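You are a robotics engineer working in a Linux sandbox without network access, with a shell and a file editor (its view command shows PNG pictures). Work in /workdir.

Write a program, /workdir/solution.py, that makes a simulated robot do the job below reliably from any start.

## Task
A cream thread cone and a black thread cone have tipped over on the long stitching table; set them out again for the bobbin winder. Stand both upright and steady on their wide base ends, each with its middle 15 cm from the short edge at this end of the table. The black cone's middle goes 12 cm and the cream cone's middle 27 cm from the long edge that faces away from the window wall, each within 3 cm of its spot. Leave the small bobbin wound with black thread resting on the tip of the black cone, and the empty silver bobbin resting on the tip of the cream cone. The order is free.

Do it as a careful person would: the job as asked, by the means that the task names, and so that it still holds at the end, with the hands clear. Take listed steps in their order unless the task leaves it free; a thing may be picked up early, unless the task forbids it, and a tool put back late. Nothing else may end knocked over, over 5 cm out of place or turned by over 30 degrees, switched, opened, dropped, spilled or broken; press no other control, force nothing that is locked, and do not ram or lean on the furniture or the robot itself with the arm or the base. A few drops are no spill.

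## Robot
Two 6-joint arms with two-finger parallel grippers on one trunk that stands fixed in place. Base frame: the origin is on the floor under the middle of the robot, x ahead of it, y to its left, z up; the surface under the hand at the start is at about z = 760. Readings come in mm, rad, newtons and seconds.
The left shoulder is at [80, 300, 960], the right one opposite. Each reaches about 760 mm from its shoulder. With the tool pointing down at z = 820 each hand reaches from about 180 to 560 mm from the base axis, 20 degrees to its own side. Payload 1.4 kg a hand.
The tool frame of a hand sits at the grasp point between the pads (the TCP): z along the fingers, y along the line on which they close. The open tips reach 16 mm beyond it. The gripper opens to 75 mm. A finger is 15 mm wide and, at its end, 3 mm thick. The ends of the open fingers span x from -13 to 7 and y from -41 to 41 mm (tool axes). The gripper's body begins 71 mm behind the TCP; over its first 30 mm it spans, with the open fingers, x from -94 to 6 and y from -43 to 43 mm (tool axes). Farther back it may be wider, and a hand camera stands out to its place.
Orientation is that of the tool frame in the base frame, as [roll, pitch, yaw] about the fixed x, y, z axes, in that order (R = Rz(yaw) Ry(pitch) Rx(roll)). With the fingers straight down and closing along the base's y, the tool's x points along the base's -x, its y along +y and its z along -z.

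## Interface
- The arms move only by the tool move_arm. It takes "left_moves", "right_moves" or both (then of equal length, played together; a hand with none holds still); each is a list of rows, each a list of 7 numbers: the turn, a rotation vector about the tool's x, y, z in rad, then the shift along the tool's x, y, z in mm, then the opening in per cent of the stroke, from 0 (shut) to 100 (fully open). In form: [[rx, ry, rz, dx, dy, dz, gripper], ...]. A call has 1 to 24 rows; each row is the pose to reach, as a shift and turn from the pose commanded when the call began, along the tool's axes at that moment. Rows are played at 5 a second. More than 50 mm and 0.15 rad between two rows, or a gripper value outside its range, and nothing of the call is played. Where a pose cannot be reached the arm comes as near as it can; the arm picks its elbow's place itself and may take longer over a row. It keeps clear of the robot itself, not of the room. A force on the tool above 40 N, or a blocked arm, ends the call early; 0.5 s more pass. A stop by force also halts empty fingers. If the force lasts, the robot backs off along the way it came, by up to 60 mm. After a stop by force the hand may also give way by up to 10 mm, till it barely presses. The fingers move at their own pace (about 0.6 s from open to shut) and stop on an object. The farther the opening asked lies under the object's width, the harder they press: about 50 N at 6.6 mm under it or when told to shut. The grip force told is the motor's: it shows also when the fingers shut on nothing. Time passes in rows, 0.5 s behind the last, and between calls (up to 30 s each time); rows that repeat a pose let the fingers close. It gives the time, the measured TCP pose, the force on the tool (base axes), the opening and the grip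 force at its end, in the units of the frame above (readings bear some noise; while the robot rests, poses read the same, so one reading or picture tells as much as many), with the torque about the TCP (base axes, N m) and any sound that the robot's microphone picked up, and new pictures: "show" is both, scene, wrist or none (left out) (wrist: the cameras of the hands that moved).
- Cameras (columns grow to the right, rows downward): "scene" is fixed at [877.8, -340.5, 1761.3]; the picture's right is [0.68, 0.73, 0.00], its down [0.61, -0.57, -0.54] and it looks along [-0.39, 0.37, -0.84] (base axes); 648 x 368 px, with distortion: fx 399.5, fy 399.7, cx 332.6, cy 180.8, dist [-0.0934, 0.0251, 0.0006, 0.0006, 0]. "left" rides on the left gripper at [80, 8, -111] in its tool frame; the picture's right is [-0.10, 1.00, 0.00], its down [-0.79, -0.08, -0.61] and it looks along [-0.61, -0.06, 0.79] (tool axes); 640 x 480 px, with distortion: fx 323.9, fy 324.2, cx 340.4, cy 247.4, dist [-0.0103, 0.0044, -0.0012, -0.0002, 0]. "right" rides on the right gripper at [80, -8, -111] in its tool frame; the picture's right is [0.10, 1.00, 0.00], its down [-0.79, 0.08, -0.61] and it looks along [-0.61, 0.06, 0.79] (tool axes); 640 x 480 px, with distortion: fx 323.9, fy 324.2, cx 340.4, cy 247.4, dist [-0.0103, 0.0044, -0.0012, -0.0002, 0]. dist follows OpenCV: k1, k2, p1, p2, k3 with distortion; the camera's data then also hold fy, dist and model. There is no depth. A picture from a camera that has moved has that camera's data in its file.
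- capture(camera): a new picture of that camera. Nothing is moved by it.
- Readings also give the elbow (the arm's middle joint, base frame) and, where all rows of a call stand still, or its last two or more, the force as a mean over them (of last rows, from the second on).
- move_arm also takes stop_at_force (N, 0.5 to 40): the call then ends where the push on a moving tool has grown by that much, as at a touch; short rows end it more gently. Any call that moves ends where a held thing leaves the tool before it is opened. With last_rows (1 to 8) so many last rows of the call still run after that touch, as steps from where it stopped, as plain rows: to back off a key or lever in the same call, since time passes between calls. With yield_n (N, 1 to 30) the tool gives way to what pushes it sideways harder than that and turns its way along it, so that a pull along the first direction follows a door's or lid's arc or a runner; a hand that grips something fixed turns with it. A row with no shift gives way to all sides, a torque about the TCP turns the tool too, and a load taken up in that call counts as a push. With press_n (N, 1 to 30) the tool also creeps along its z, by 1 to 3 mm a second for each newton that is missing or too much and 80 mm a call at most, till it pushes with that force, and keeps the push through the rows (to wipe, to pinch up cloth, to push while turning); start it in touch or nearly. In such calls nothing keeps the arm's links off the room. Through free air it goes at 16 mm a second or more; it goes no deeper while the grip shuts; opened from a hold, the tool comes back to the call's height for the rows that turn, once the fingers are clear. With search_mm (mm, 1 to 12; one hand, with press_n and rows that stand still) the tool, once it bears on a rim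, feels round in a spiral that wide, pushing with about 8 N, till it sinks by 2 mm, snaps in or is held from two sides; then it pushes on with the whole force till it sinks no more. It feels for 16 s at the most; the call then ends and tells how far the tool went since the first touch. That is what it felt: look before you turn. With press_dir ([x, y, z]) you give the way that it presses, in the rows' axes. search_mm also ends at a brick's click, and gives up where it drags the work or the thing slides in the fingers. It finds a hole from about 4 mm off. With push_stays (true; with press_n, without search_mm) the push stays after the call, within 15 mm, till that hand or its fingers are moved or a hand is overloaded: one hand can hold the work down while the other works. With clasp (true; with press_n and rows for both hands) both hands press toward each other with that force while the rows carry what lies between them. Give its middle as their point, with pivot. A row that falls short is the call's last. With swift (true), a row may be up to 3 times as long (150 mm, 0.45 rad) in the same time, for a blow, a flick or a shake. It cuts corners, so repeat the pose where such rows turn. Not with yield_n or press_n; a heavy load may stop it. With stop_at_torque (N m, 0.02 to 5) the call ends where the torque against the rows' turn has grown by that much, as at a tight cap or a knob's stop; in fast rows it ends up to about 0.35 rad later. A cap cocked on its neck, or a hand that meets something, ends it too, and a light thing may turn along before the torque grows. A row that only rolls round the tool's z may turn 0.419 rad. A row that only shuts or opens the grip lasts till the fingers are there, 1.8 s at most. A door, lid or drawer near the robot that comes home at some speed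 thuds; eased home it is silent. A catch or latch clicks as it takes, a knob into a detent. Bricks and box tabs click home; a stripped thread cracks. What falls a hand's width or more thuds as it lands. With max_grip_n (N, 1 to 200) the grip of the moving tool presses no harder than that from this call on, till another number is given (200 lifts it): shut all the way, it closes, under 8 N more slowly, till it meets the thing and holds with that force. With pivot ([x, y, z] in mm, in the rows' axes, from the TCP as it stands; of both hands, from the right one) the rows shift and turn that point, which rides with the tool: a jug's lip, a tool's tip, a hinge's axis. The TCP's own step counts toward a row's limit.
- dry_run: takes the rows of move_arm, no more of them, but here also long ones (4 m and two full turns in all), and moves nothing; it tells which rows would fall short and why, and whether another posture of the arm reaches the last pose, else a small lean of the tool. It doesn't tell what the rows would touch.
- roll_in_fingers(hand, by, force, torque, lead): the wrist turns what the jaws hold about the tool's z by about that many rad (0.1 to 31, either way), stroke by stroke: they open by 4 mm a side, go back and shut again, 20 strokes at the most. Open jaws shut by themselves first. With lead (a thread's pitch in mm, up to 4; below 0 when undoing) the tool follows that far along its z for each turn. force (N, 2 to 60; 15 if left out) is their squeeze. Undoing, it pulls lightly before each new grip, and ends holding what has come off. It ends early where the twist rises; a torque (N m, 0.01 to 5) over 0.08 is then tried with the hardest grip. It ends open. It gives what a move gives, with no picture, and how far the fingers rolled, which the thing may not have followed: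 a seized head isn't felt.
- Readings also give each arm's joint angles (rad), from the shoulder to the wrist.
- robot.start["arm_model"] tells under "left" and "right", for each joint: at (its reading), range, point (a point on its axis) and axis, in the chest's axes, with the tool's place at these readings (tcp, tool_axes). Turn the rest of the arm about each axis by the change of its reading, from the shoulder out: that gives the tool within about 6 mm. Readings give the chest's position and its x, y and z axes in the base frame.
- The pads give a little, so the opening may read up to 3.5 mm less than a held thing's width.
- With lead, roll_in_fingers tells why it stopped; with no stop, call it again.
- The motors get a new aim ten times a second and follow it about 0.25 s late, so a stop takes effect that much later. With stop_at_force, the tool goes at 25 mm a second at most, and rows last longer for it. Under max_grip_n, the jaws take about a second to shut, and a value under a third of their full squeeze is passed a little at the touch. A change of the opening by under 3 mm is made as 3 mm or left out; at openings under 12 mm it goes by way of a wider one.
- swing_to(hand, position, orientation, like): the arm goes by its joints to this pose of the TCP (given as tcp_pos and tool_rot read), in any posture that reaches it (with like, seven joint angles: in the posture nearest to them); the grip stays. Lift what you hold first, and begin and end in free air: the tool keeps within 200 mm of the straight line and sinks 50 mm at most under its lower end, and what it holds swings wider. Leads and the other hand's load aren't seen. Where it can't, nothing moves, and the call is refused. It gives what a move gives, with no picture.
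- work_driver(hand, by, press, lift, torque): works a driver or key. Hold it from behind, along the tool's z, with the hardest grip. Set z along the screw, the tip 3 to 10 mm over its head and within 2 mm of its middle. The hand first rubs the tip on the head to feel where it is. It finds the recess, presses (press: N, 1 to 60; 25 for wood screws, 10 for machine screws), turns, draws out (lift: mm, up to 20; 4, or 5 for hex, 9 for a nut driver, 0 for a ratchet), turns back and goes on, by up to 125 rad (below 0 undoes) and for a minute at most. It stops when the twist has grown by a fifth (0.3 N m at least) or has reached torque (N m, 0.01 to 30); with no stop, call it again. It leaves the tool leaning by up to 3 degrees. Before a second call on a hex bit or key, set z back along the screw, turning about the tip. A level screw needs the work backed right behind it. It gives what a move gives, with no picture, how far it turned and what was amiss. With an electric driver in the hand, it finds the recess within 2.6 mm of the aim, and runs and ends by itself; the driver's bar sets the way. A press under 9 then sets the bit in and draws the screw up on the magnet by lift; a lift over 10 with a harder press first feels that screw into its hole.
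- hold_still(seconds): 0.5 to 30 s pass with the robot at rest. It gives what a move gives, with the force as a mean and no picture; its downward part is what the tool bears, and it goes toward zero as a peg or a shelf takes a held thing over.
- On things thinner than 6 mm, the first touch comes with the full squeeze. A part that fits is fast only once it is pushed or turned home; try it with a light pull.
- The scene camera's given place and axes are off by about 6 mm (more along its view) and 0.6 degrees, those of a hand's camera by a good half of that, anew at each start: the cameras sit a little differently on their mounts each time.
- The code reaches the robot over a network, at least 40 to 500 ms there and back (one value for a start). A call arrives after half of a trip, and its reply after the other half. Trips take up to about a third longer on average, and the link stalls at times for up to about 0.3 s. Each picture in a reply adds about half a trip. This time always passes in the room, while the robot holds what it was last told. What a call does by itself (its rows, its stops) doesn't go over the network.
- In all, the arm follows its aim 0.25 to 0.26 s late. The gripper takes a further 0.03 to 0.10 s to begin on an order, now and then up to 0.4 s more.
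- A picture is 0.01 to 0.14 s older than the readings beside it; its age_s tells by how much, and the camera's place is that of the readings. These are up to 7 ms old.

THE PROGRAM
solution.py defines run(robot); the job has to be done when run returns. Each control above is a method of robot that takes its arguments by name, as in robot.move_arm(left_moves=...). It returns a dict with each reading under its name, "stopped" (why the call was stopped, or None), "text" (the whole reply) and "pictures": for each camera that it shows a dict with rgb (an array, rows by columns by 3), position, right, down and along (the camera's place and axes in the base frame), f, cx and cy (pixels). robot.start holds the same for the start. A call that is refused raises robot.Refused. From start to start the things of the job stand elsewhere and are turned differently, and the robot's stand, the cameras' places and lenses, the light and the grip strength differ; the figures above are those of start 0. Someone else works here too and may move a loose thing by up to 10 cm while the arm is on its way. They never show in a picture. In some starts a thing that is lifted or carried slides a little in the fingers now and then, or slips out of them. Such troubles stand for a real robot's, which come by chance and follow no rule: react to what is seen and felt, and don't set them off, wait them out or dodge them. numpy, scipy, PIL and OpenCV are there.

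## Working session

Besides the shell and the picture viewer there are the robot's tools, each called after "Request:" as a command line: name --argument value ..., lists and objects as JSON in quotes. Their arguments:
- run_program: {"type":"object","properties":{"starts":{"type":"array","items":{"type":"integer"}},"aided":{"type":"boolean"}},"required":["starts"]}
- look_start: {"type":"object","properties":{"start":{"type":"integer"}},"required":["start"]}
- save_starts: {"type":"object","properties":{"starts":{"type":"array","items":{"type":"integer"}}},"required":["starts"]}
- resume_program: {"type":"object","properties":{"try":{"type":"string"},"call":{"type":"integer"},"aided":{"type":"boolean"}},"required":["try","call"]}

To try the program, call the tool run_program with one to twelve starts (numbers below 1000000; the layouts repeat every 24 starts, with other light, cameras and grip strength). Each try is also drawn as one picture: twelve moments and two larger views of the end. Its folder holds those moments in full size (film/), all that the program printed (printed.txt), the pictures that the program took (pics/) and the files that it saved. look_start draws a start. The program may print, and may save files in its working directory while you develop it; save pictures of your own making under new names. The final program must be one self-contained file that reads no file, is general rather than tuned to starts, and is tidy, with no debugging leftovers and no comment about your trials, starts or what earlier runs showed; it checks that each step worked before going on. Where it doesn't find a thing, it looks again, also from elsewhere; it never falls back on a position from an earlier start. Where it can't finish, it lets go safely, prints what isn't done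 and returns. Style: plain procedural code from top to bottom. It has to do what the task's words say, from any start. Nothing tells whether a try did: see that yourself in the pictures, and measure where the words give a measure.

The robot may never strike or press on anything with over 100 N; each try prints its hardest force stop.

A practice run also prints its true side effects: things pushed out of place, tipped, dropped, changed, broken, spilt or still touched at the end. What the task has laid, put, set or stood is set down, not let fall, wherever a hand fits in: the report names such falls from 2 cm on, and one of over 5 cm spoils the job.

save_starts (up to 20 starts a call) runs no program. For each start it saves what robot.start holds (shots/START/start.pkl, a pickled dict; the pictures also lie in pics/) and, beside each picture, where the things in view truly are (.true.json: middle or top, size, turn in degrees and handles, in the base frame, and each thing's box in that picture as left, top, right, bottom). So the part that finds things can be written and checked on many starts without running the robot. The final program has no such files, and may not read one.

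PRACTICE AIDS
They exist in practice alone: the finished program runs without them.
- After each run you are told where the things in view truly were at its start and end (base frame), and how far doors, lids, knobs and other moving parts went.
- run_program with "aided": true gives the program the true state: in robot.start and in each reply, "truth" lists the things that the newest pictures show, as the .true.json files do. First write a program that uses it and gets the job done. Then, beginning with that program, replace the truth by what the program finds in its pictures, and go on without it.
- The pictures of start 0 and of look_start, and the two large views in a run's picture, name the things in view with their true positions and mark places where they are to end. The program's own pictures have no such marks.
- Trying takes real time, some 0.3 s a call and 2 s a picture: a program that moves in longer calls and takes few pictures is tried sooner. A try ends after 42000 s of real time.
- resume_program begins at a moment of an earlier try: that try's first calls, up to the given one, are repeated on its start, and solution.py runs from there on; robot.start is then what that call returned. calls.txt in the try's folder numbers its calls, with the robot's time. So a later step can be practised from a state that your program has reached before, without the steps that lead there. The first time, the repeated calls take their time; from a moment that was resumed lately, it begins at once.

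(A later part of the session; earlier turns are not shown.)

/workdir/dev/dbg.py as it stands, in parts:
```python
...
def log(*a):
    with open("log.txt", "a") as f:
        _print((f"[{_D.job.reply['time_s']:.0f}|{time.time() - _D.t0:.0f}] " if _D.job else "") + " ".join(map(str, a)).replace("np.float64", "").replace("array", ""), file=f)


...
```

```bash
cd /workdir/dev; cat > lg.sh <<'E'
#!/bin/bash
# lg.sh run [from-regex] : condensed log ; T=1 keeps truth
f=$(ls -d /workdir/runs/*$1)/log.txt
if [ -n "$MV" ]; then cat $f; else grep -v -E "  mv |touch_down|sight -> None \[(0.0, )?0.0\]|_in -> $" $f; fi | if [ -n "$T" ]; then sed -E 's/\.0//g'; else sed -E 's/TRUE.*//'; fi | sed -E 's/, .mounts.*//; s/\|[0-9]+\]/]/' | awk -v p="${2:-.}" '$0~p{f=1} f' | cut -c1-${W:-170}
E
T=1 ./lg.sh 017_start107 | grep -v -E "reach_round|check_load|^.{0,8} sight -> \(0.[5-9].*moved \[ ?-?[0-9]\.[0-9 ] +-?[0-9]\.[0-9 ] +-?[0-9]\.[0-9 ]\]" | head -230
```

```text
[6]   LOOK 0 scene find_table [] TRUE thread [633, -100, 787] 96; thread [634, 15, 787] 96; empty  [478, -255, 766] 0; bobbin [273, 70, 765] 0
[6] table_in -> (([271.4, 116.7, 760. ]), (0.28208086525394055))
[10]   LOOK 1 right survey [4] TRUE thread [633, -100, 787] 96; thread [634, 15, 787] 96; empty  [478, -255, 766] 0; bobbin [273, 70, 765] 0
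[10] cones_in -> (0.73 [621.4   4.4 781.5] ax [-100   -1   -7])black (0.60 [ 621.1 -108.   781.6] ax [-100   -2   -7])cream
[10] bobbins_in -> (0.80 [ 463.7 -258.5  770.7] ax [ -3   0 100])
[10] take_in -> (['black', 'cream', 'wound'], 'clutter', 15
[20]   LOOK 2 right survey [10] TRUE thread [633, -100, 787] 96; thread [634, 15, 787] 96; empty  [478, -255, 766] 0; bobbin [273, 70, 765] 0; thread [742, -340, 822] 0; 
[20] cones_in -> (0.68 [ 624.6 -106.9  784.8] ax [-100   -3   -5])cream (0.65 [635.   15.3 771.3] ax [-100    1   -6])black (0.60 [ 745.2 -346.9  811.8] ax [ -2   1 100])
[20] take_in -> (['cream', 'black'], 'clutter', 23
[27]   LOOK 3 right survey [4] TRUE thread [633, -100, 787] 96; thread [634, 15, 787] 96; empty  [478, -255, 766] 0; bobbin [273, 70, 765] 0; thread [742, -340, 822] 0; t
[27] cones_in -> (0.68 [ 627.1 -105.1  783.7] ax [-100   -3   -5])cream (0.62 [632.4  13.6 778.2] ax [-100    1   -8])black (0.60 [ 743.2 -344.6  813.3] ax [ -3   1 100])
[27] take_in -> (['cream', 'black'], 'clutter', 25
[27] attend_to === black
[27] pick_up === black ['spot']
[27] plan_grasp -> black ['spot'] left cost -3.22 [618.4  13.7 780.1] head -0 lean 45 op 75 room 18
[41]   LOOK 4 left hover_over [11] TRUE thread [633, -100, 787] 96; thread [634, 15, 787] 96; empty  [478, -255, 766] 0; bobbin [273, 70, 765] 0; thread [742, -340, 822] 
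[41] cones_in -> (0.73 [635.4  28.3 771.8] ax [-100    2   -3])black
[41] take_in -> (['black'], 'clutter', 8
[41] plan_grasp -> black ['spot'] left cost -3.32 [621.4  28.6 774.4] head -1 lean 45 op 75 room 13
[48]   LOOK 5 left hover_over [10] TRUE thread [633, -100, 787] 96; thread [634, 15, 787] 96; empty  [478, -255, 766] 0; bobbin [273, 70, 765] 0; thread [742, -340, 822] 
[48] sight -> None [(09), (0.11), (0.11)]
[61] PRINT Setback: the left arm stopped: stopped in row 8 (left hand): the held thing left the tool; the commanded pose is now the measured one.
[61] recover === 
[64] attend_to === cream
[64] pick_up === wound ['aside']
[64] plan_grasp -> wound ['aside'] right cost -2.34 [ 461.9 -258.9  781.6] head 12 lean 15 op 48 room 41
[74]   LOOK 8 right hover_over [4] TRUE thread [633, -100, 787] 96; thread [625, 23, 787] 96; empty  [478, -255, 766] 0; bobbin [273, 70, 765] 0; thread [742, -340, 822] 
[74] cones_in -> (0.53 [708.4 -83.3 777.6] ax [ 89  39 -21])None
[74] bobbins_in -> (0.82 [ 468.3 -256.6  771.1] ax [  3   1 100])
[74] take_in -> (['wound'], 'clutter', 5
[74] plan_grasp -> wound ['aside'] right cost -2.47 [ 466.5 -257.   782. ] head 12 lean 15 op 48 room 41
[81]   LOOK 9 right hover_over [1] TRUE thread [633, -100, 787] 96; thread [625, 23, 787] 96; empty  [478, -255, 766] 0; bobbin [273, 70, 765] 0; thread [742, -340, 822] 
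[98] name_by_feel -> ('wound', 25.1, 'empty')
[100] put_aside === right
[102] carry -> aside [ 473.7 -312.1  779.1] head -4 lean 16
[106] let_go === right
[111] pick_up === cream ['spot']
[111] plan_grasp -> cream ['spot'] right cost -3.61 [ 613.1 -105.6  786. ] head 2 lean 45 op 75 room 24
[115]   LOOK 15 right hover_over [2] TRUE thread [633, -100, 787] 96; thread [625, 23, 787] 96; empty  [478, -309, 766] 0; bobbin [273, 70, 765] 0; thread [742, -340, 822
[115] cones_in -> (0.66 [ 627.1 -101.6  785.4] ax [-100   -2   -5])cream (0.66 [ 739.8 -341.3  817.9] ax [  1   2 100])None (0.64 [620.8  21.  783.1] ax [-100   -2   -6])
[115] take_in -> (['cream', 'black'], 'clutter', 27
[115] plan_grasp -> cream ['spot'] right cost -3.57 [ 613.2 -102.   787.7] head 1 lean 45 op 75 room 26
[122]   LOOK 16 right hover_over [3] TRUE thread [633, -100, 787] 96; thread [625, 23, 787] 96; empty  [478, -309, 766] 0; bobbin [273, 70, 765] 0; thread [742, -340, 822
[144] carry -> spot [ 424.4 -158.1  837.7] head -71 lean 49
[148]   LOOK 21 scene align_with_scene [] TRUE thread [419, -154, 823] 1; thread [625, 23, 787] 96; empty  [478, -309, 766] 0; bobbin [273, 70, 765] 0; thread [742, -340,
[148] align_with_scene -> (True, 'shift', ([-4.2, -1.8,  0. ]), 'corner', ([267.2, 114.8, 760. ]), {'cream': ([4.7, 3.2])})
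[148] let_go === right
[154] check_cone === cream right
[154]   LOOK 22 right check_cone [4] TRUE thread [421, -153, 822] 0; thread [625, 23, 787] 96; empty  [478, -309, 766] 0; bobbin [273, 70, 765] 0; thread [742, -340, 822]
[154] check_spot === cream 17
[162]   LOOK 23 scene align_with_scene [] TRUE thread [421, -153, 822] 0; thread [625, 23, 787] 96; empty  [478, -309, 766] 0; bobbin [273, 70, 765] 0
[162] align_with_scene -> (True, 'shift', ([-17.4, -10.3,   0. ]), 'corner', ([253.9, 106.3, 760. ]), {'cream': ([15.1, 11.1])})
[162] PRINT Setback: the cream cone stands 19 mm off its spot.
[162] recover === 
[162] attend_to === black
[162] pick_up === black ['spot', 'aside']
[162] plan_grasp -> black ['spot', 'aside'] left cost -3.35 [609.1  22.  784.3] head 1 lean 45 op 75 room 23
[168]   LOOK 24 left hover_over [5] TRUE thread [421, -153, 822] 0; thread [625, 23, 787] 96; empty  [478, -309, 766] 0; bobbin [273, 70, 765] 0; thread [742, -340, 822] 
[168] cones_in -> (0.71 [624.5  36.4 772.3] ax [-100    2   -3])black
[168] take_in -> (['black'], 'clutter', 13
[168] plan_grasp -> black ['spot', 'aside'] left cost -3.34 [610.5  36.7 775. ] head -1 lean 45 op 75 room 13
[174]   LOOK 25 left hover_over [1] TRUE thread [421, -153, 822] 0; thread [625, 23, 787] 96; empty  [478, -309, 766] 0; bobbin [273, 70, 765] 0; thread [742, -340, 822] 
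[186] PRINT Setback: the left arm stopped: stopped in row 8 (left hand): the held thing left the tool; the commanded pose is now the measured one.
[186] recover === 
[188] attend_to === cream
[188] pick_up === cream ['spot', 'aside']
[188] plan_grasp -> cream ['spot', 'aside'] right cost -0.83 [ 421.1 -151.8  848.2] head 48 lean 15 op 75 room 41
[198]   LOOK 28 right hover_over [2] TRUE thread [421, -153, 822] 0; thread [615, 28, 787] 96; empty  [478, -309, 766] 0; bobbin [273, 70, 765] 0; thread [742, -340, 822]
[198] cones_in -> (0.70 [612.8  24.7 778. ] ax [-100    2   -7])black (0.55 [ 417.5 -156.3  824. ] ax [  1  -1 100])cream (0.47 [673.4  30.2 784. ] ax [ 78  59 -21])None
[198] bobbins_in -> (0.56 [266.8  78.1 759.6] ax [  2   1 100])
[198] take_in -> (['black', 'cream', 'wound'], 'clutter', 0
[198] plan_grasp -> cream ['spot', 'aside'] right cost -0.96 [ 417.7 -156.5  844. ] head 48 lean 15 op 75 room 41
[205]   LOOK 29 right hover_over [12] TRUE thread [421, -153, 822] 0; thread [615, 28, 787] 96; empty  [478, -309, 766] 0; bobbin [273, 70, 765] 0; thread [742, -340, 822
[220] carry -> spot [ 406.9 -162.   843.7] head 0 lean 16
[224]   LOOK 34 scene align_with_scene [] TRUE thread [404, -161, 823] 1; thread [615, 28, 787] 96; empty  [478, -309, 766] 0; bobbin [273, 70, 765] 0; thread [742, -340,
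[224] align_with_scene -> (False, 'shift', ([-17.4, -10.3,   0. ]), 'corner', ([253.9, 106.3, 760. ]), {'cream': ([-2.3,  0.8])})
[224] let_go === right
[230] check_cone === cream right
[230]   LOOK 35 right check_cone [8] TRUE thread [403, -159, 822] 0; thread [615, 28, 787] 96; empty  [478, -309, 766] 0; bobbin [273, 70, 765] 0; thread [742, -340, 822]
[230] check_spot === cream 17
[234]   LOOK 36 scene align_with_scene [] TRUE thread [403, -159, 822] 0; thread [615, 28, 787] 96; empty  [478, -309, 766] 0; bobbin [273, 70, 765] 0
[234] align_with_scene -> (True, 'shift', ([-23. , -14.5,   0. ]), 'corner', ([248.3, 102.1, 760. ]), {'cream': ([-1.2,  5.5])})
[234] attend_to === black
[234] pick_up === black ['spot', 'aside']
[234] plan_grasp -> black ['spot', 'aside'] left cost -3.26 [598.8  25.  780.1] head -1 lean 45 op 75 room 18
[241]   LOOK 37 left hover_over [11] TRUE thread [403, -159, 822] 0; thread [615, 28, 787] 96; empty  [478, -309, 766] 0; bobbin [273, 70, 765] 0; thread [742, -340, 822]
[241] cones_in -> (0.65 [618.1  38.4 775.9] ax [-100    6   -3])black
[241] take_in -> (['black'], 'clutter', 16
[241] plan_grasp -> black ['spot', 'aside'] left cost -3.34 [604.1  39.3 778.5] head -4 lean 45 op 75 room 17
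[248]   LOOK 38 left hover_over [13] TRUE thread [403, -159, 822] 0; thread [615, 28, 787] 96; empty  [478, -309, 766] 0; bobbin [273, 70, 765] 0; thread [742, -340, 822]
[266] carry -> spot [400.1 -12.5 839. ] head 53 lean 47
[270]   LOOK 43 scene align_with_scene [] TRUE thread [403, -159, 822] 0; thread [391, -18, 824] 2; empty  [478, -309, 766] 0; bobbin [273, 70, 765] 0
[270] align_with_scene -> (False, 'shift', ([-23. , -14.5,   0. ]), 'corner', ([248.3, 102.1, 760. ]), {'black': ([0.5, 1.3])})
[270] let_go === left
[275] check_cone === black left
[275]   LOOK 44 left check_cone [6] TRUE thread [403, -159, 822] 0; thread [393, -18, 822] 0; empty  [478, -309, 766] 0; bobbin [273, 70, 765] 0
[275] check_spot === black 17
[280]   LOOK 45 scene align_with_scene [] TRUE thread [403, -159, 822] 0; thread [393, -18, 822] 0; empty  [478, -309, 766] 0; bobbin [273, 70, 765] 0
[280] align_with_scene -> (True, 'shift', ([-11.4,  -4.5,   0. ]), 'corner', ([260. , 112.2, 760. ]), {'black': ([-15. ,  -7.8])})
[280] attend_to === wound
[280] pick_up === wound ['tip', 'aside']
[280] plan_grasp -> wound ['tip', 'aside'] right cost -1.84 [266.3  76.3 770.5] head 72 lean 15 op 48 room 36
[286]   LOOK 46 right hover_over [19] TRUE thread [403, -159, 822] 0; thread [393, -18, 822] 0; empty  [478, -309, 766] 0; bobbin [273, 70, 765] 0
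[286] sight -> None [(05), (0.26), (07)]
[286] sight -> None [(0.26), (07), 0]
[286] bobbins_in -> (0.76 [272.7  68.1 759.5] ax [ -1  -4 100])
[286] take_in -> (['wound'], 'clutter', 0
[286] plan_grasp -> wound ['tip', 'aside'] right cost -24 [272.1  66.3 770.4] head 72 lean 15 op 48 room 42
[291]   LOOK 47 right hover_over [3] TRUE thread [403, -159, 822] 0; thread [393, -18, 822] 0; empty  [478, -309, 766] 0; bobbin [273, 70, 765] 0
[291] sight -> None [(09)]
[306] name_by_feel -> ('wound', 22.9, 'wound')
[316] carry -> tip [401.8 -15.3 908.8] head -0 lean 15
[316] place_over_tip -> (False, ([-10.9,  -9.4, -36.6]))
[319] place_over_tip -> (False, ([ -1.3,   0.6, -12.2]))
[325] place_over_tip -> (True, ([-0.5, -0.8,  0. ]))
[325] let_go === right
[331] check_bobbin === wound right
[331]   LOOK 56 right check_bobbin [4] TRUE thread [403, -159, 822] 0; thread [393, -18, 822] 0; empty  [478, -309, 766] 0; bobbin [394, -16, 890] 0
[331] bobbin_on_tip -> (0.66 [391.7 -20.2 893.8] ax [  0   1 100]) off [ 0.8  2.1 -1.3]
[331] attend_to === empty
[331] pick_up === empty ['tip', 'aside']
[331] plan_grasp -> empty ['tip', 'aside'] right cost -2.30 [ 475.7 -307.3  774.4] head 12 lean 15 op 48 room 40
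[336]   LOOK 57 right hover_over [5] TRUE thread [403, -159, 822] 0; thread [393, -18, 822] 0; empty  [478, -309, 766] 0; bobbin [394, -16, 890] 0; thread [742, -340, 822
[336] sight -> None [(0.3), (0.28), (09)]
[336] bobbins_in -> (0.85 [ 468.4 -311.8  771.9] ax [ -4  -2 100])
[336] take_in -> (['empty'], 'clutter', 3
[336] plan_grasp -> empty ['tip', 'aside'] right cost -2.47 [ 466.6 -312.2  782.8] head 12 lean 15 op 48 room 40
[342]   LOOK 58 right hover_over [1] TRUE thread [403, -159, 822] 0; thread [393, -18, 822] 0; empty  [478, -309, 766] 0; bobbin [394, -16, 890] 0; thread [742, -340, 822
[362] name_by_feel -> ('empty', 25.1, 'empty')
[369] carry -> tip [ 393.4 -162.3  906.8] head 3 lean 14
[369] sight -> (0.47 [ 397.1 -162.2  827. ] ax [  0   1 100]) moved [-1.3 -0.6  1.4]
[369] place_over_tip -> (False, ([ -4. ,  -2.3, -34. ]))
[372] place_over_tip -> (False, ([  0.8,  -0.2, -15.8]))
[380] place_over_tip -> (True, ([ 5.5, -0.8, -0. ]))
[389] place_over_tip -> (True, ([-1.8, -2.4, -0. ]))
[389] let_go === right
[395] check_bobbin === empty right
[395]   LOOK 68 right check_bobbin [6] TRUE thread [403, -159, 822] 0; thread [393, -18, 822] 0; empty  [405, -157, 891] 0; bobbin [394, -16, 890] 0; thread [742, -340, 8
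[395] sight -> (0.44 [ 399.5 -162.7  826.5] ax [ -1   1 100]) moved [ 1.1 -1.3  1.4]
[395] bobbin_on_tip -> (0.68 [ 404.1 -159.6  890.9] ax [  0   1 100]) off [ 5.3  2.6 -3.9]
[395] review === 
[395] check_bobbin === wound
[399]   LOOK 69 right check_bobbin [3] TRUE thread [403, -159, 822] 0; thread [393, -18, 822] 0; empty  [405, -157, 891] 0; bobbin [394, -16, 890] 0
[399] sight -> (0.49 [390.4 -22.7 825.6] ax [ -2   0 100]) moved [-0.2  0.6 -1.2]
[399] bobbin_on_tip -> (0.69 [390.8 -20.3 892.2] ax [ -2   0 100]) off [ 1.7  2.4 -1.7]
[399] check_bobbin === empty
[404]   LOOK 70 right check_bobbin [5] TRUE thread [403, -159, 822] 0; thread [393, -18, 822] 0; empty  [405, -157, 891] 0; bobbin [394, -16, 890] 0; thread [742, -340, 8
[404] sight -> (0.42 [ 397.7 -164.6  825.5] ax [  1   1 100]) moved [-1.9 -1.9 -1. ]
[404] bobbin_on_tip -> (0.74 [ 403.2 -160.8  890.4] ax [  2   1 100]) off [ 5.   3.3 -3.4]
[404] check_spot === black 24
[408]   LOOK 71 scene align_with_scene [] TRUE thread [403, -159, 822] 0; thread [393, -18, 822] 0; empty  [405, -157, 891] 0; bobbin [394, -16, 890] 0
[408] align_with_scene -> (True, 'shift', ([-10. ,  -9.5,   0. ]), 'corner', ([261.4, 107.2, 760. ]), {'black': ([-21.5, -10.6])})
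[408] PRINT Setback: the black cone stands 24 mm off its spot.
[408] recover === 
[408] attend_to === black
[408] pick_up === black ['spot', 'aside']
[408] plan_grasp -> black ['spot', 'aside'] right cost -0.44 [390.  -22.7 845.6] head 12 lean 15 op 75 room 11
[413]   LOOK 72 right hover_over [17] TRUE thread [403, -159, 822] 0; thread [393, -18, 822] 0; empty  [405, -157, 891] 0; bobbin [394, -16, 890] 0
[413] cones_in -> (0.48 [394.2 -20.1 821.1] ax [ -3   0 100])black
[413] take_in -> (['black'], 'clutter', 10
[413] plan_grasp -> black ['spot', 'aside'] right cost -0.28 [393.6 -20.1 841.1] head 12 lean 15 op 75 room 7
[422]   LOOK 73 right hover_over [2] TRUE thread [403, -159, 822] 0; thread [393, -18, 822] 0; empty  [405, -157, 891] 0; bobbin [394, -16, 890] 0
[422] sight -> (0.44 [ 401.8 -164.4  825.9] ax [ -1   4 100]) moved [4.2 0.2 0.4]
[435] carry -> None
[435] put_aside === right
[440] carry -> aside [ 468.9 -322.   846.7] head 4 lean 15
[445] let_go === right
[451] attend_to === black
[451] pick_up === black ['spot', 'aside']
[451] plan_grasp -> black ['spot', 'aside'] right cost -0.77 [ 462.6 -315.3  843.1] head 24 lean 15 op 75 room 40
[453]   LOOK 78 right hover_over [5] TRUE thread [400, -171, 822] 0; thread [462, -315, 822] 0; empty  [403, -169, 891] 0; bobbin [463, -313, 890] 0; thread [742, -340, 8
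[453] cones_in -> (0.54 [ 458.5 -315.1  822.6] ax [  1   0 100])None
[453] take_in -> ([], 'clutter', 8
[453] sight -> None [(0.22), (0.17), (07)]
[453] PRINT Setback: the black cone is not where it was.
[453] recover === 
[453] attend_to === black
[453] hunt === black
[462]   LOOK 79 right hunt [2] TRUE thread [400, -171, 822] 0; thread [462, -315, 822] 0; empty  [403, -169, 891] 0; bobbin [463, -313, 890] 0; thread [742, -340, 822] 0;
[462] sight -> (0.57 [ 397.6 -174.8  824.8] ax [  2  -1 100]) moved [ -4.2 -10.4  -1.1]
[462] cones_in -> (0.49 [ 457.3 -317.6  823.6] ax [  1   0 100])black
[462] take_in -> (['black'], 'clutter', 8
[462] pick_up === black ['spot', 'aside']
[462] plan_grasp -> black ['spot', 'aside'] right cost -0.79 [ 457.5 -317.6  843.6] head -24 lean 15 op 75 room 40
[472]   LOOK 80 right hover_over [5] TRUE thread [400, -171, 822] 0; thread [462, -315, 822] 0; empty  [403, -169, 891] 0; bobbin [463, -313, 890] 0; thread [742, -340, 8
[472] sight -> None [(0.12), (01), (07)]
[472] cones_in -> (0.53 [ 463.5 -314.6  817.8] ax [ -1   1 100])black
[472] take_in -> (['black'], 'clutter', 14
[472] plan_grasp -> black ['spot', 'aside'] right cost -0.86 [ 463.2 -314.3  837.8] head -24 lean 15 op 75 room 40
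[481]   LOOK 81 right hover_over [5] TRUE thread [400, -171, 822] 0; thread [462, -315, 822] 0; empty  [403, -169, 891] 0; bobbin [463, -313, 890] 0; thread [742, -340, 8
[493] carry -> None
[493] put_aside === right
[496] carry -> aside [ 466.4 -323.7  840.9] head -0 lean 15
[500] let_go === right
[506] attend_to === black
[506] pick_up === black ['spot', 'aside']
[506] plan_grasp -> black ['spot', 'aside'] right cost -0.92 [ 463.9 -316.9  841.3] head 12 lean 15 op 75 room 40
[508]   LOOK 86 right hover_over [2] TRUE thread [400, -171, 822] 0; thread [460, -319, 822] 0; empty  [403, -169, 891] 0; bobbin [462, -317, 890] 0; thread [742, -340, 8
[508] sight -> (0.46 [ 400.2 -169.8  820.4] ax [  3   1 100]) moved [-1.6 -5.4 -5.5]
[508] cones_in -> (0.55 [ 456.6 -319.9  822.6] ax [  1   0 100])None
[508] take_in -> ([], 'clutter', 8
[508] sight -> None [(0.22), (0.23), (03)]
[508] PRINT Setback: the black cone is not where it was.
[508] recover === 
[508] attend_to === black
[508] hunt === black
[517]   LOOK 87 right hunt [2] TRUE thread [400, -171, 822] 0; thread [460, -319, 822] 0; empty  [403, -169, 891] 0; bobbin [462, -317, 890] 0; thread [742, -340, 822] 0;
[517] sight -> (0.54 [ 397.7 -175.1  825. ] ax [  2  -2 100]) moved [ -4.2 -10.7  -1. ]
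[517] cones_in -> (0.48 [ 457.1 -320.5  823.2] ax [ -1  -1 100])black
[517] take_in -> (['black'], 'clutter', 9
[517] pick_up === black ['spot', 'aside']
[517] plan_grasp -> black ['spot', 'aside'] right cost -0.80 [ 456.8 -320.6  843.2] head 24 lean 15 op 75 room 37
[525]   LOOK 88 right hover_over [4] TRUE thread [400, -171, 822] 0; thread [460, -319, 822] 0; empty  [403, -169, 891] 0; bobbin [462, -317, 890] 0; thread [742, -340, 8
[525] cones_in -> (0.52 [ 456.3 -320.3  822.2] ax [  1   0 100])cream
[525] take_in -> ([], 'clutter', 5
[525] sight -> None [(0.16), (0.24), (01)]
[525] PRINT Setback: the black cone is not where it was.
[525] recover === 
[525] review === 
[525] check_bobbin === empty
[535]   LOOK 89 right check_bobbin [9] TRUE thread [400, -171, 822] 0; thread [460, -319, 822] 0; empty  [403, -169, 891] 0; bobbin [463, -312, 890] 0; thread [742, -340,
[535] sight -> (0.45 [ 394.7 -174.8  825.7] ax [  0   1 100]) moved [ -7.1 -10.3  -0.3]
[535] bobbin_on_tip -> (0.69 [ 400.7 -171.3  890.5] ax [  2   1 100]) off [ 5.8  3.1 -3.5]
[535] check_spot === cream 24
[539]   LOOK 90 scene align_with_scene [] TRUE thread [400, -171, 822] 0; thread [460, -319, 822] 0; empty  [403, -169, 891] 0; bobbin [463, -312, 890] 0
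[539] align_with_scene -> (True, 'shift', ([-24.6, -16.5,   0. ]), 'corner', ([246.8, 100.1, 760. ]), {'cream': ([-3.4, -5.6])})
[539] PRINT Not done: the black cone is not in its place.
[539] END {'cream', 'wound', 'empty'} {'black': 8, 'cream': 2, 'wound': 1, 'empty': 1}
```

```bash
cd /workdir; ls; ls dev; wc -l dev/p*.py; cat dev/p0_head.py
```

```text
dev
pics
runs
shots
solution.py
start0
base0.py
build.sh
conefits.pkl
dbg.py
e1.py
e2.py
e3.py
e4.py
ed.py
errs.pkl
kin0.py
lg.sh
mont.py
off.py
old1
p0_head.py
p1_motion.py
p2_vision.py
p3_find.py
p4_job.py
show.py
sv.py
t1.py
t10.py
t11.py
t2.py
t20.py
t21.py
t22.py
t23.py
t24.py
t25.py
t26.py
t27.py
t28.py
t29.py
t3.py
t30.py
t31.py
t32.py
t33.py
t34.py
t35.py
t36.py
t37.py
t38.py
t39.py
t4.py
t40.py
t5.py
t6.py
t7.py
t8.py
t9.py
v0.py
x1.py
x2.py
   62 dev/p0_head.py
  369 dev/p1_motion.py
  312 dev/p2_vision.py
  262 dev/p3_find.py
  449 dev/p4_job.py
 1454 total
"""Stand two tipped thread cones on their spots and rest a bobbin on the tip of each.

Lengths are in mm and angles in rad, in the robot's base frame unless said otherwise.
"""
from itertools import product
from types import SimpleNamespace

import cv2
import numpy as np
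from scipy import ndimage
from scipy.spatial.distance import cdist
from scipy.spatial.transform import Rotation

UP = np.array([0.0, 0.0, 1.0])
TABLE_Z = 760.0
TABLE_WIDTH = 600.0

# Places on the table: distance from the short edge, distance from the long edge away from the window.
SPOTS = {"black": (150.0, 120.0), "cream": (150.0, 270.0)}
RAIL_POST = (100.0, 557.0)
RAIL_HEIGHT = 450.0
CONE_OF = {"wound": "black", "empty": "cream"}
TITLES = {"black": "black cone", "cream": "cream cone", "wound": "wound bobbin", "empty": "empty bobbin"}

# Outlines of the round things: (height above the middle, radius), from the foot to the top.
CONE = np.array([(-62.5, 32.7), (-57.5, 32.2), (45.5, 22.2), (51.5, 10.8), (62.5, 10.8)])
SOME_BOBBIN = np.array([(-5.75, 12.1), (5.75, 12.1)])
BOBBINS = {
    "wound": np.array([(-5.5, 11.5), (5.5, 11.5)]),
    "empty": np.array([(-6.0, 12.9), (-4.8, 12.9), (-4.8, 4.0), (4.8, 4.0), (4.8, 12.9), (6.0, 12.9)]),
}
LYING_TILT = np.radians(96.0)
LYING_HEIGHT = 27.0
BOBBIN_IN_TOOL = np.array([1.0, 0.0, 11.0])
BETWEEN_BOBBINS = 23.9  # held, the wound bobbin reads narrower than this and the empty one wider

# The least share of an outline that has to lie on a picture's edges: for a find, where a thing is expected,
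# and for a cone in the scene camera's picture, in a hand or standing free.
FIRST_MATCH = 0.44
NEXT_MATCH = 0.36
HELD_MATCH = 0.3
FREE_MATCH = 0.2

LOOKING_SIDES = (0.2, 0.8, -0.5)  # headings; the window's glare is least in the first
WIDE_LOOKS = (110.0, 280.0, 420.0)  # distances from the short edge
MOST_ATTEMPTS = 8

SIDE = {"left": 1.0, "right": -1.0}
OTHER_HAND = {"left": "right", "right": "left"}
STROKE = 75.0
JOINT_LOW = np.array([-1.6, -0.9, 0.42, -1.48, -1.3, -1.98])
JOINT_HIGH = np.array([1.6, 2.0, 2.85, 1.48, 1.3, 1.98])
LOOSE_ELBOW = 0.8  # stretched beyond this, the arm sways
JOINT_FRICTION = np.array([0.004, 0.011, 0.009, 0.005, 0.007, 0.005])

# A round thing has a shape, a centre and an axis; one that was fitted to a picture also has a score and a merit.
Thing = SimpleNamespace


class Setback(Exception):
    """A step did not work; the robot has to look again before it goes on."""
```

```bash
cd /workdir; cat dev/p1_motion.py
```

```text
# ---------------------------------------------------------------- geometry of the arms

def unit(v):
    return v / np.maximum(np.linalg.norm(v, axis=-1, keepdims=True), 1e-9)


def level_distance(a, b):
    return np.linalg.norm((a - b)[..., :2], axis=-1)


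def turn(axis, angle):
    """The rotation about the x, y or z axis."""
    i, j = {"x": (1, 2), "y": (2, 0), "z": (0, 1)}[axis]
    matrix = np.eye(3)
    matrix[i, i] = matrix[j, j] = np.cos(angle)
    matrix[j, i] = np.sin(angle)
    matrix[i, j] = -matrix[j, i]
    return matrix


def tool_axes(heading, lean):
    """Fingers down, their tips leaning towards the heading; the jaws close along a level line."""
    return turn("z", heading) @ turn("y", np.pi - lean)


def heading_of(axes):
    return np.arctan2(-axes[0, 1], axes[1, 1])


def arm_foot(hand):
    return np.array([60.0, 300.0 * SIDE[hand], 960.0])


def bearing(hand, place):
    return np.arctan2(place[1] - arm_foot(hand)[1], place[0] - arm_foot(hand)[0])


def arm_points(hand, q):
    """Shoulder, elbow, end of the forearm, wrist motor and TCP, and the tool's axes, at these joint angles."""
    swing = turn("z", q[0])
    pitch = swing @ turn("y", q[1] + q[2] + q[3])
    axes = pitch @ turn("x", q[4]) @ turn("z", q[5])
    shoulder = arm_foot(hand) + swing @ [20.0, 0.0, 0.0]
    elbow = shoulder + swing @ turn("y", q[1]) @ [0.0, 0.0, 264.0]
    forearm = elbow + swing @ turn("y", q[1] + q[2]) @ [-60.0, 0.0, 245.0]
    wrist = forearm + pitch @ [0.0, 0.0, 74.0]
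    return shoulder, elbow, forearm, wrist + pitch @ [-55.0, 0.0, 0.0], wrist + axes @ [44.0, 0.0, 166.3], axes


def pose_at(hand, q):
    return arm_points(hand, q)[-2:]


def joints_for(hand, place, axes):
    """Joint angles for a pose of the tool; a pose that is too far gives the stretched arm."""
    wrist = place - axes @ [44.0, 0.0, 166.3] - arm_foot(hand)
    swing = np.arctan2(wrist[1], wrist[0])
    rest = turn("z", -swing) @ axes
    pitch = np.arctan2(rest[0, 2], rest[2, 2]) % (2 * np.pi)
    out = np.hypot(wrist[0], wrist[1]) - 20.0 - 74.0 * np.sin(pitch)
    up = wrist[2] - 74.0 * np.cos(pitch)
    upper, fore = 264.0, np.hypot(60.0, 245.0)
    bend = np.arccos(np.clip((out ** 2 + up ** 2 - upper ** 2 - fore ** 2) / (2 * upper * fore), -1, 1))
    shoulder = np.arctan2(out, up) - np.arctan2(fore * np.sin(bend), upper + fore * np.cos(bend))
    elbow = bend + np.arctan2(60.0, 245.0)
    return np.array([swing, shoulder, elbow, pitch - shoulder - elbow,
                     -np.arcsin(np.clip(rest[1, 2], -1, 1)), np.arctan2(rest[1, 0], rest[1, 1])])


def in_range(q, spare=0.0):
    return bool(np.all(q >= JOINT_LOW + spare) and np.all(q <= JOINT_HIGH - spare))


def drawn_in(hand, place, axes, elbow):
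    """This place, or one a little nearer to the arm's foot where the elbow would be stretched beyond this angle."""
    inward = unit((arm_foot(hand) - place + axes @ [44.0, 0.0, 166.3]) * [1, 1, 0])
    for shift in np.arange(15.0):
        if joints_for(hand, place + shift * inward, axes)[2] >= elbow:
            break
    return place + shift * inward


# ---------------------------------------------------------------- clearance; every body is a set of balls (x, y, z, r)

FINGER_BALLS = np.array([(4, 1.5, 13, 3), (-6, 1.5, 13, 3), (1, 3, -4, 6), (-14, 3, -4, 6), (-4, 8, -27, 11),
                         (-28, 8, -29, 11), (-9, 14, -54, 16), (-44, 14, -58, 16), (-78, 14, -64, 16)])
HAND_BALLS = np.array([(-20, 22, -86, 27), (-20, -22, -86, 27), (-68, 22, -86, 27), (-68, -22, -86, 27),
                       (-44, 0, -125, 34), (-44, 0, -166, 36), (10, 0, -111, 12), (45, 0, -111, 14),
                       (84, 0, -114, 23)])
CROSSBAR_BALLS = np.array([(122, y, 830, 55) for y in range(-420, 421, 35)])


def balls(centres, radius):
    centres = np.atleast_2d(centres)
    return np.column_stack([centres, np.broadcast_to(radius, len(centres))])


def thing_balls(thing):
    if thing.shape is CONE:
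        return balls(thing.centre + np.outer([-50, -25, 5, 32, 53], thing.axis), [34, 30, 27, 24, 13])
    return balls(thing.centre - 6.0 * thing.axis, 14.0)


def hand_balls(place, axes, opening):
    finger = FINGER_BALLS + [0, opening / 2, 0, 0]
    parts = np.vstack([finger, finger * [1, -1, 1, 1], HAND_BALLS])
    return balls(place + parts[:, :3] @ axes.T, parts[:, 3])


def arm_balls(hand, q, opening):
    shoulder, elbow, forearm, motor, place, axes = arm_points(hand, q)
    links = np.vstack([np.linspace(shoulder, elbow, 6), np.linspace(elbow, forearm, 8)[1:], motor])
    return np.vstack([hand_balls(place, axes, opening), balls(links, 42.0)])


def gap(some, others):
    if len(others) == 0:
        return np.inf
    return (cdist(some[:, :3], others[:, :3]) - some[:, 3:] - others[:, 3]).min()


def placed(thing, place, axes):
    """A thing given in the tool's frame, as it lies in the base frame."""
    return Thing(shape=thing.shape, centre=place + axes @ thing.centre, axis=axes @ thing.axis)


def in_tool(thing, place, axes):
    return placed(thing, -axes.T @ place, axes.T)


def lowest(thing):
    slope = np.hypot(thing.axis[0], thing.axis[1])
    return thing.centre[2] + np.min(thing.shape[:, 0] * thing.axis[2] - thing.shape[:, 1] * slope)


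def on_table(job, along, across, height=0.0):
    return job.corner + np.stack(np.broadcast_arrays(along, across, height), -1) @ job.table_axes


def table_margin(job, places):
    """How far inside the table's edges these places lie."""
    along, across, _ = np.moveaxis((places - job.corner) @ job.table_axes.T, -1, 0)
    return np.minimum(along, np.minimum(across, TABLE_WIDTH - across))


def spot(job, name):
    """Where the middle of this cone is to stand."""
    return on_table(job, *SPOTS[name], CONE[-1, 0])


def stands(thing):
    return thing.axis[2] > 0.9


def seat_on(cone):
    """Where the middle of a bobbin is when it rests on this cone's tip."""
    return cone.centre + (CONE[-1, 0] + 5.8) * cone.axis


def obstacles(job, hand, but=()):
    """All that this arm has to keep off: the trunk, the other arm at its rest, the clutter and the job's things."""
    other = OTHER_HAND[hand]
    return np.vstack([CROSSBAR_BALLS, arm_balls(other, joints_for(other, *rest_pose(job, other)), STROKE),
                      *job.clutter.values(),
                      *(thing_balls(thing) for name, thing in job.things.items() if name not in but)])


def clearance(job, hand, q, opening, around, load=None):
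    """The least distance of the arm and its load from the table, the rail, its own upper arm and the balls around."""
    body = arm_balls(hand, q, opening)
    fingers = 2 * len(FINGER_BALLS)
    gripper, links = np.split(body, [fingers + len(HAND_BALLS)])
    if load is not None:
        gripper = np.vstack([gripper, thing_balls(placed(load, *pose_at(hand, q)))])
    return min(np.min(body[fingers:, 2] - body[fingers:, 3]) - TABLE_Z, gap(np.vstack([gripper, links]), around),
               gap(gripper, job.rail), gap(links, job.rail) - 22.0, gap(gripper, links[:6]) - 15.0)


def room_at(job, hand, places, axes, opening, around, load=None):
    """The least clearance with the tool at these places; -inf where the arm does not reach."""
    postures = [joints_for(hand, place, axes) for place in places]
    if not all(in_range(q, 0.04) for q in postures):
        return -np.inf
    return min(clearance(job, hand, q, opening, around, load) for q in postures)


def effort(job, hand, place, axes):
    """A cost for going to a pose from the present one, and for stretching the arm."""
    q = joints_for(hand, place, axes)
    return 0.3 * np.abs(q - joints_for(hand, *job.aim[hand])).max() + 5.0 * max(LOOSE_ELBOW - q[2], 0.0)


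# ---------------------------------------------------------------- moving

def read_pose(job, hand):
    return (np.array(job.reply[hand + "_tcp_pos"]),
            Rotation.from_euler("xyz", job.reply[hand + "_tool_rot"]).as_matrix())


def take_new_aim(job, hand):
    """After a call that ended early the commanded pose is unknown: command the present one afresh."""
    place, axes = read_pose(job, hand)
    job.aim[hand] = (place, axes)
    try:
        job.reply = job.robot.swing_to(hand=hand, position=place.tolist(), orientation=job.reply[hand + "_tool_rot"],
                                       like=job.reply[hand + "_joint angles"])
    except job.robot.Refused:
        job.reply = job.robot.hold_still(seconds=0.5)


def eased(rows):
    """These rows and three more, so that the soft arm starts and stops gently."""
    count = len(rows) + 3
    speeds = np.minimum(np.minimum(np.arange(count), np.arange(count)[::-1]) + 1, 4)
    at = np.cumsum(speeds) / speeds.sum() * len(rows)
    return np.column_stack([np.interp(at, np.arange(len(rows) + 1), np.r_[0.0, column]) for column in rows.T])


def follow(job, hand, poses, pace=30.0, **options):
    """Move the tool through these poses, by at most pace mm a row."""
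    steps = [job.aim[hand]]
    for place, axes in poses:
        start, start_axes = steps[-1]
        spin = Rotation.from_matrix(start_axes.T @ axes).as_rotvec()
        count = int(max(np.linalg.norm(place - start) / pace, np.linalg.norm(spin) / 0.13)) + 1
        steps += [(start + (place - start) * share, start_axes @ Rotation.from_rotvec(spin * share).as_matrix())
                  for share in np.arange(1, count + 1) / count]
    for numbers in np.array_split(np.arange(1, len(steps)), (len(steps) + 19) // 21):
        (start, start_axes), part = job.aim[hand], [steps[number] for number in numbers]
        rows = np.array([np.r_[Rotation.from_matrix(start_axes.T @ axes).as_rotvec(), start_axes.T @ (place - start)]
                         for place, axes in part])
        rows = [[*row, 100.0 * job.opening[hand] / STROKE] for row in (eased(rows) if len(rows) > 2 else rows).tolist()]
        job.reply = job.robot.move_arm(**{hand + "_moves": rows}, **options)
        job.aim[hand] = part[-1]
        if job.reply["stopped"] or "out of reach" in job.reply["text"]:
            reason = job.reply["stopped"] or "out of reach"
            take_new_aim(job, hand)
            raise Setback(f"the {hand} arm stopped: {reason}")


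def against_friction(hand, q_from, q_to, lead=JOINT_FRICTION):
    """The command that brings the sticky joints from one posture right up to another."""
    return pose_at(hand, q_to + lead * np.clip((q_to - q_from) / 0.003, -1, 1))


def glide(job, hand, place, axes, pace=12.0, within=None):
    """A straight move; with `within` it is corrected till the reading is that near."""
    place = drawn_in(hand, place, axes, JOINT_LOW[2] + 0.05)
    goal = joints_for(hand, place, axes)
    if not in_range(goal, -0.035):
        raise Setback(f"the {hand} arm does not reach")
    q = joints_for(hand, *read_pose(job, hand))
    follow(job, hand, [against_friction(hand, q, goal)], pace)
    for _ in range(4):
        if within is None or np.linalg.norm(read_pose(job, hand)[0] - place) < within:
            break
        q = joints_for(hand, *read_pose(job, hand))
        strain = (joints_for(hand, *job.aim[hand]) - q) * np.sign(goal - q)
        lead = np.clip(strain, 0.4 * JOINT_FRICTION, 2.0 * JOINT_FRICTION)
        follow(job, hand, [against_friction(hand, q, goal, lead)], pace)


def height_over_table(job, hand, q):
    place, axes = pose_at(hand, q)
    body = hand_balls(place, axes, job.opening[hand])
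    low = np.min(body[:, 2] - body[:, 3])
    if job.load[hand] is not None:
        low = min(low, lowest(placed(job.load[hand], place, axes)))
    return low - TABLE_Z


def route(job, hand, start, goal, around):
    """Postures from start to goal that keep clear, no higher over the table than is needed."""
    def room(q):
        return clearance(job, hand, q, job.opening[hand], around, job.load[hand])

    def at_height(q, height):
        for _ in range(3):
            radius = np.linalg.norm((pose_at(hand, q)[0] - arm_foot(hand))[:2])
            q = q - np.array([0, 1, 0, 0, 0, 0]) * (height - height_over_table(job, hand, q)) / radius
        return q

    def between(a, b):
        length = np.linalg.norm(pose_at(hand, a)[0] - pose_at(hand, b)[0])
        return list(np.linspace(a, b, int(max(length / 24.0, np.abs(a - b).max() / 0.11)) + 2)[1:])

    wanted = min(22.0, room(start) - 2.0, room(goal) - 2.0)
    ends = [height_over_table(job, hand, q) for q in (start, goal)]
    folded = (start + goal) / 2 + [0, -0.4, 0.4, 0, 0, 0]
    tried = []
    for vias in ([start, goal], [start, np.clip(folded, JOINT_LOW, JOINT_HIGH), goal]):
        line = [start] + [q for a, b in zip(vias, vias[1:]) for q in between(a, b)]
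        for level in (0.0, 45.0, 85.0, 120.0, 160.0, 200.0):
            heights = np.maximum(np.linspace(*ends, len(line)), level)
            middle = [at_height(q, height) for q, height in zip(line, heights)]
            path = between(start, middle[0])[:-1] + middle + between(middle[-1], goal)
            least = min(room(q) if in_range(q, -0.05) else -np.inf for q in path)
            if least >= wanted:
                return path
            tried.append((least, path))
    least, path = max(tried, key=lambda entry: entry[0])
    if least < min(wanted, 6.0) - 2.0:
        raise Setback(f"no clear way for the {hand} arm")
    return path


def travel(job, hand, place, axes, but=()):
    """Bring the tool to a pose in free air, round or over what is in the way."""
    goal = joints_for(hand, place, axes)
    if not in_range(goal):
        raise Setback(f"the {hand} arm does not reach")
    start = np.clip(joints_for(hand, *job.aim[hand]), JOINT_LOW - 0.04, JOINT_HIGH + 0.04)
    path = route(job, hand, start, goal, obstacles(job, hand, but))
    last = against_friction(hand, path[max(len(path) - 4, 0)], goal)
    follow(job, hand, [pose_at(hand, q) for q in path[:-1]] + [last], pace=40.0)


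def set_fingers(job, hand, opening, **options):
    job.opening[hand] = opening
    follow(job, hand, [job.aim[hand]] * 2, **options)


def relax(job, hand):
    """Command the pose that the tool has, so that it neither presses nor springs when it lets go."""
    follow(job, hand, [read_pose(job, hand)])


def touch_down(job, hand, place, axes):
    """Lower the tool to a pose and on in small steps, till the soft arm stays behind because it touches."""
    height = np.inf
    for depth in (3.0, 9.0, 15.0, 21.0, 27.0):
        glide(job, hand, place - depth * UP, axes, pace=7.0)
        before, height = height, read_pose(job, hand)[0][2]
        if height > max(before - 2.0, place[2] - depth + 5.0):
            return
    raise Setback("nothing was there to bear on")


def rise(job, hand, height):
    """Go up, as far towards this height as the arm reaches."""
    place, axes = read_pose(job, hand)
    elbow = min(joints_for(hand, place, axes)[2], LOOSE_ELBOW)
    for step in np.arange(height, 0.0, -5.0):
        above = drawn_in(hand, place + step * UP, axes, elbow)
        if in_range(joints_for(hand, above, axes), -0.03):
            break
    glide(job, hand, above, axes)


def rest_pose(job, hand):
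    """Drawn back out of the scene camera's view of the table."""
    return job.rest[hand], tool_axes(bearing(hand, job.rest[hand]), 0.0)


def park(job, hand, shift=np.zeros(3)):
    place, axes = rest_pose(job, hand)
    if np.linalg.norm(job.aim[hand][0] - place - shift) > 20.0:
        travel(job, hand, place + shift, axes)


def park_both(job):
    for hand in SIDE:
        park(job, hand)


def make_way(job, hand):
    """One arm works at a time."""
    park(job, OTHER_HAND[hand])
```

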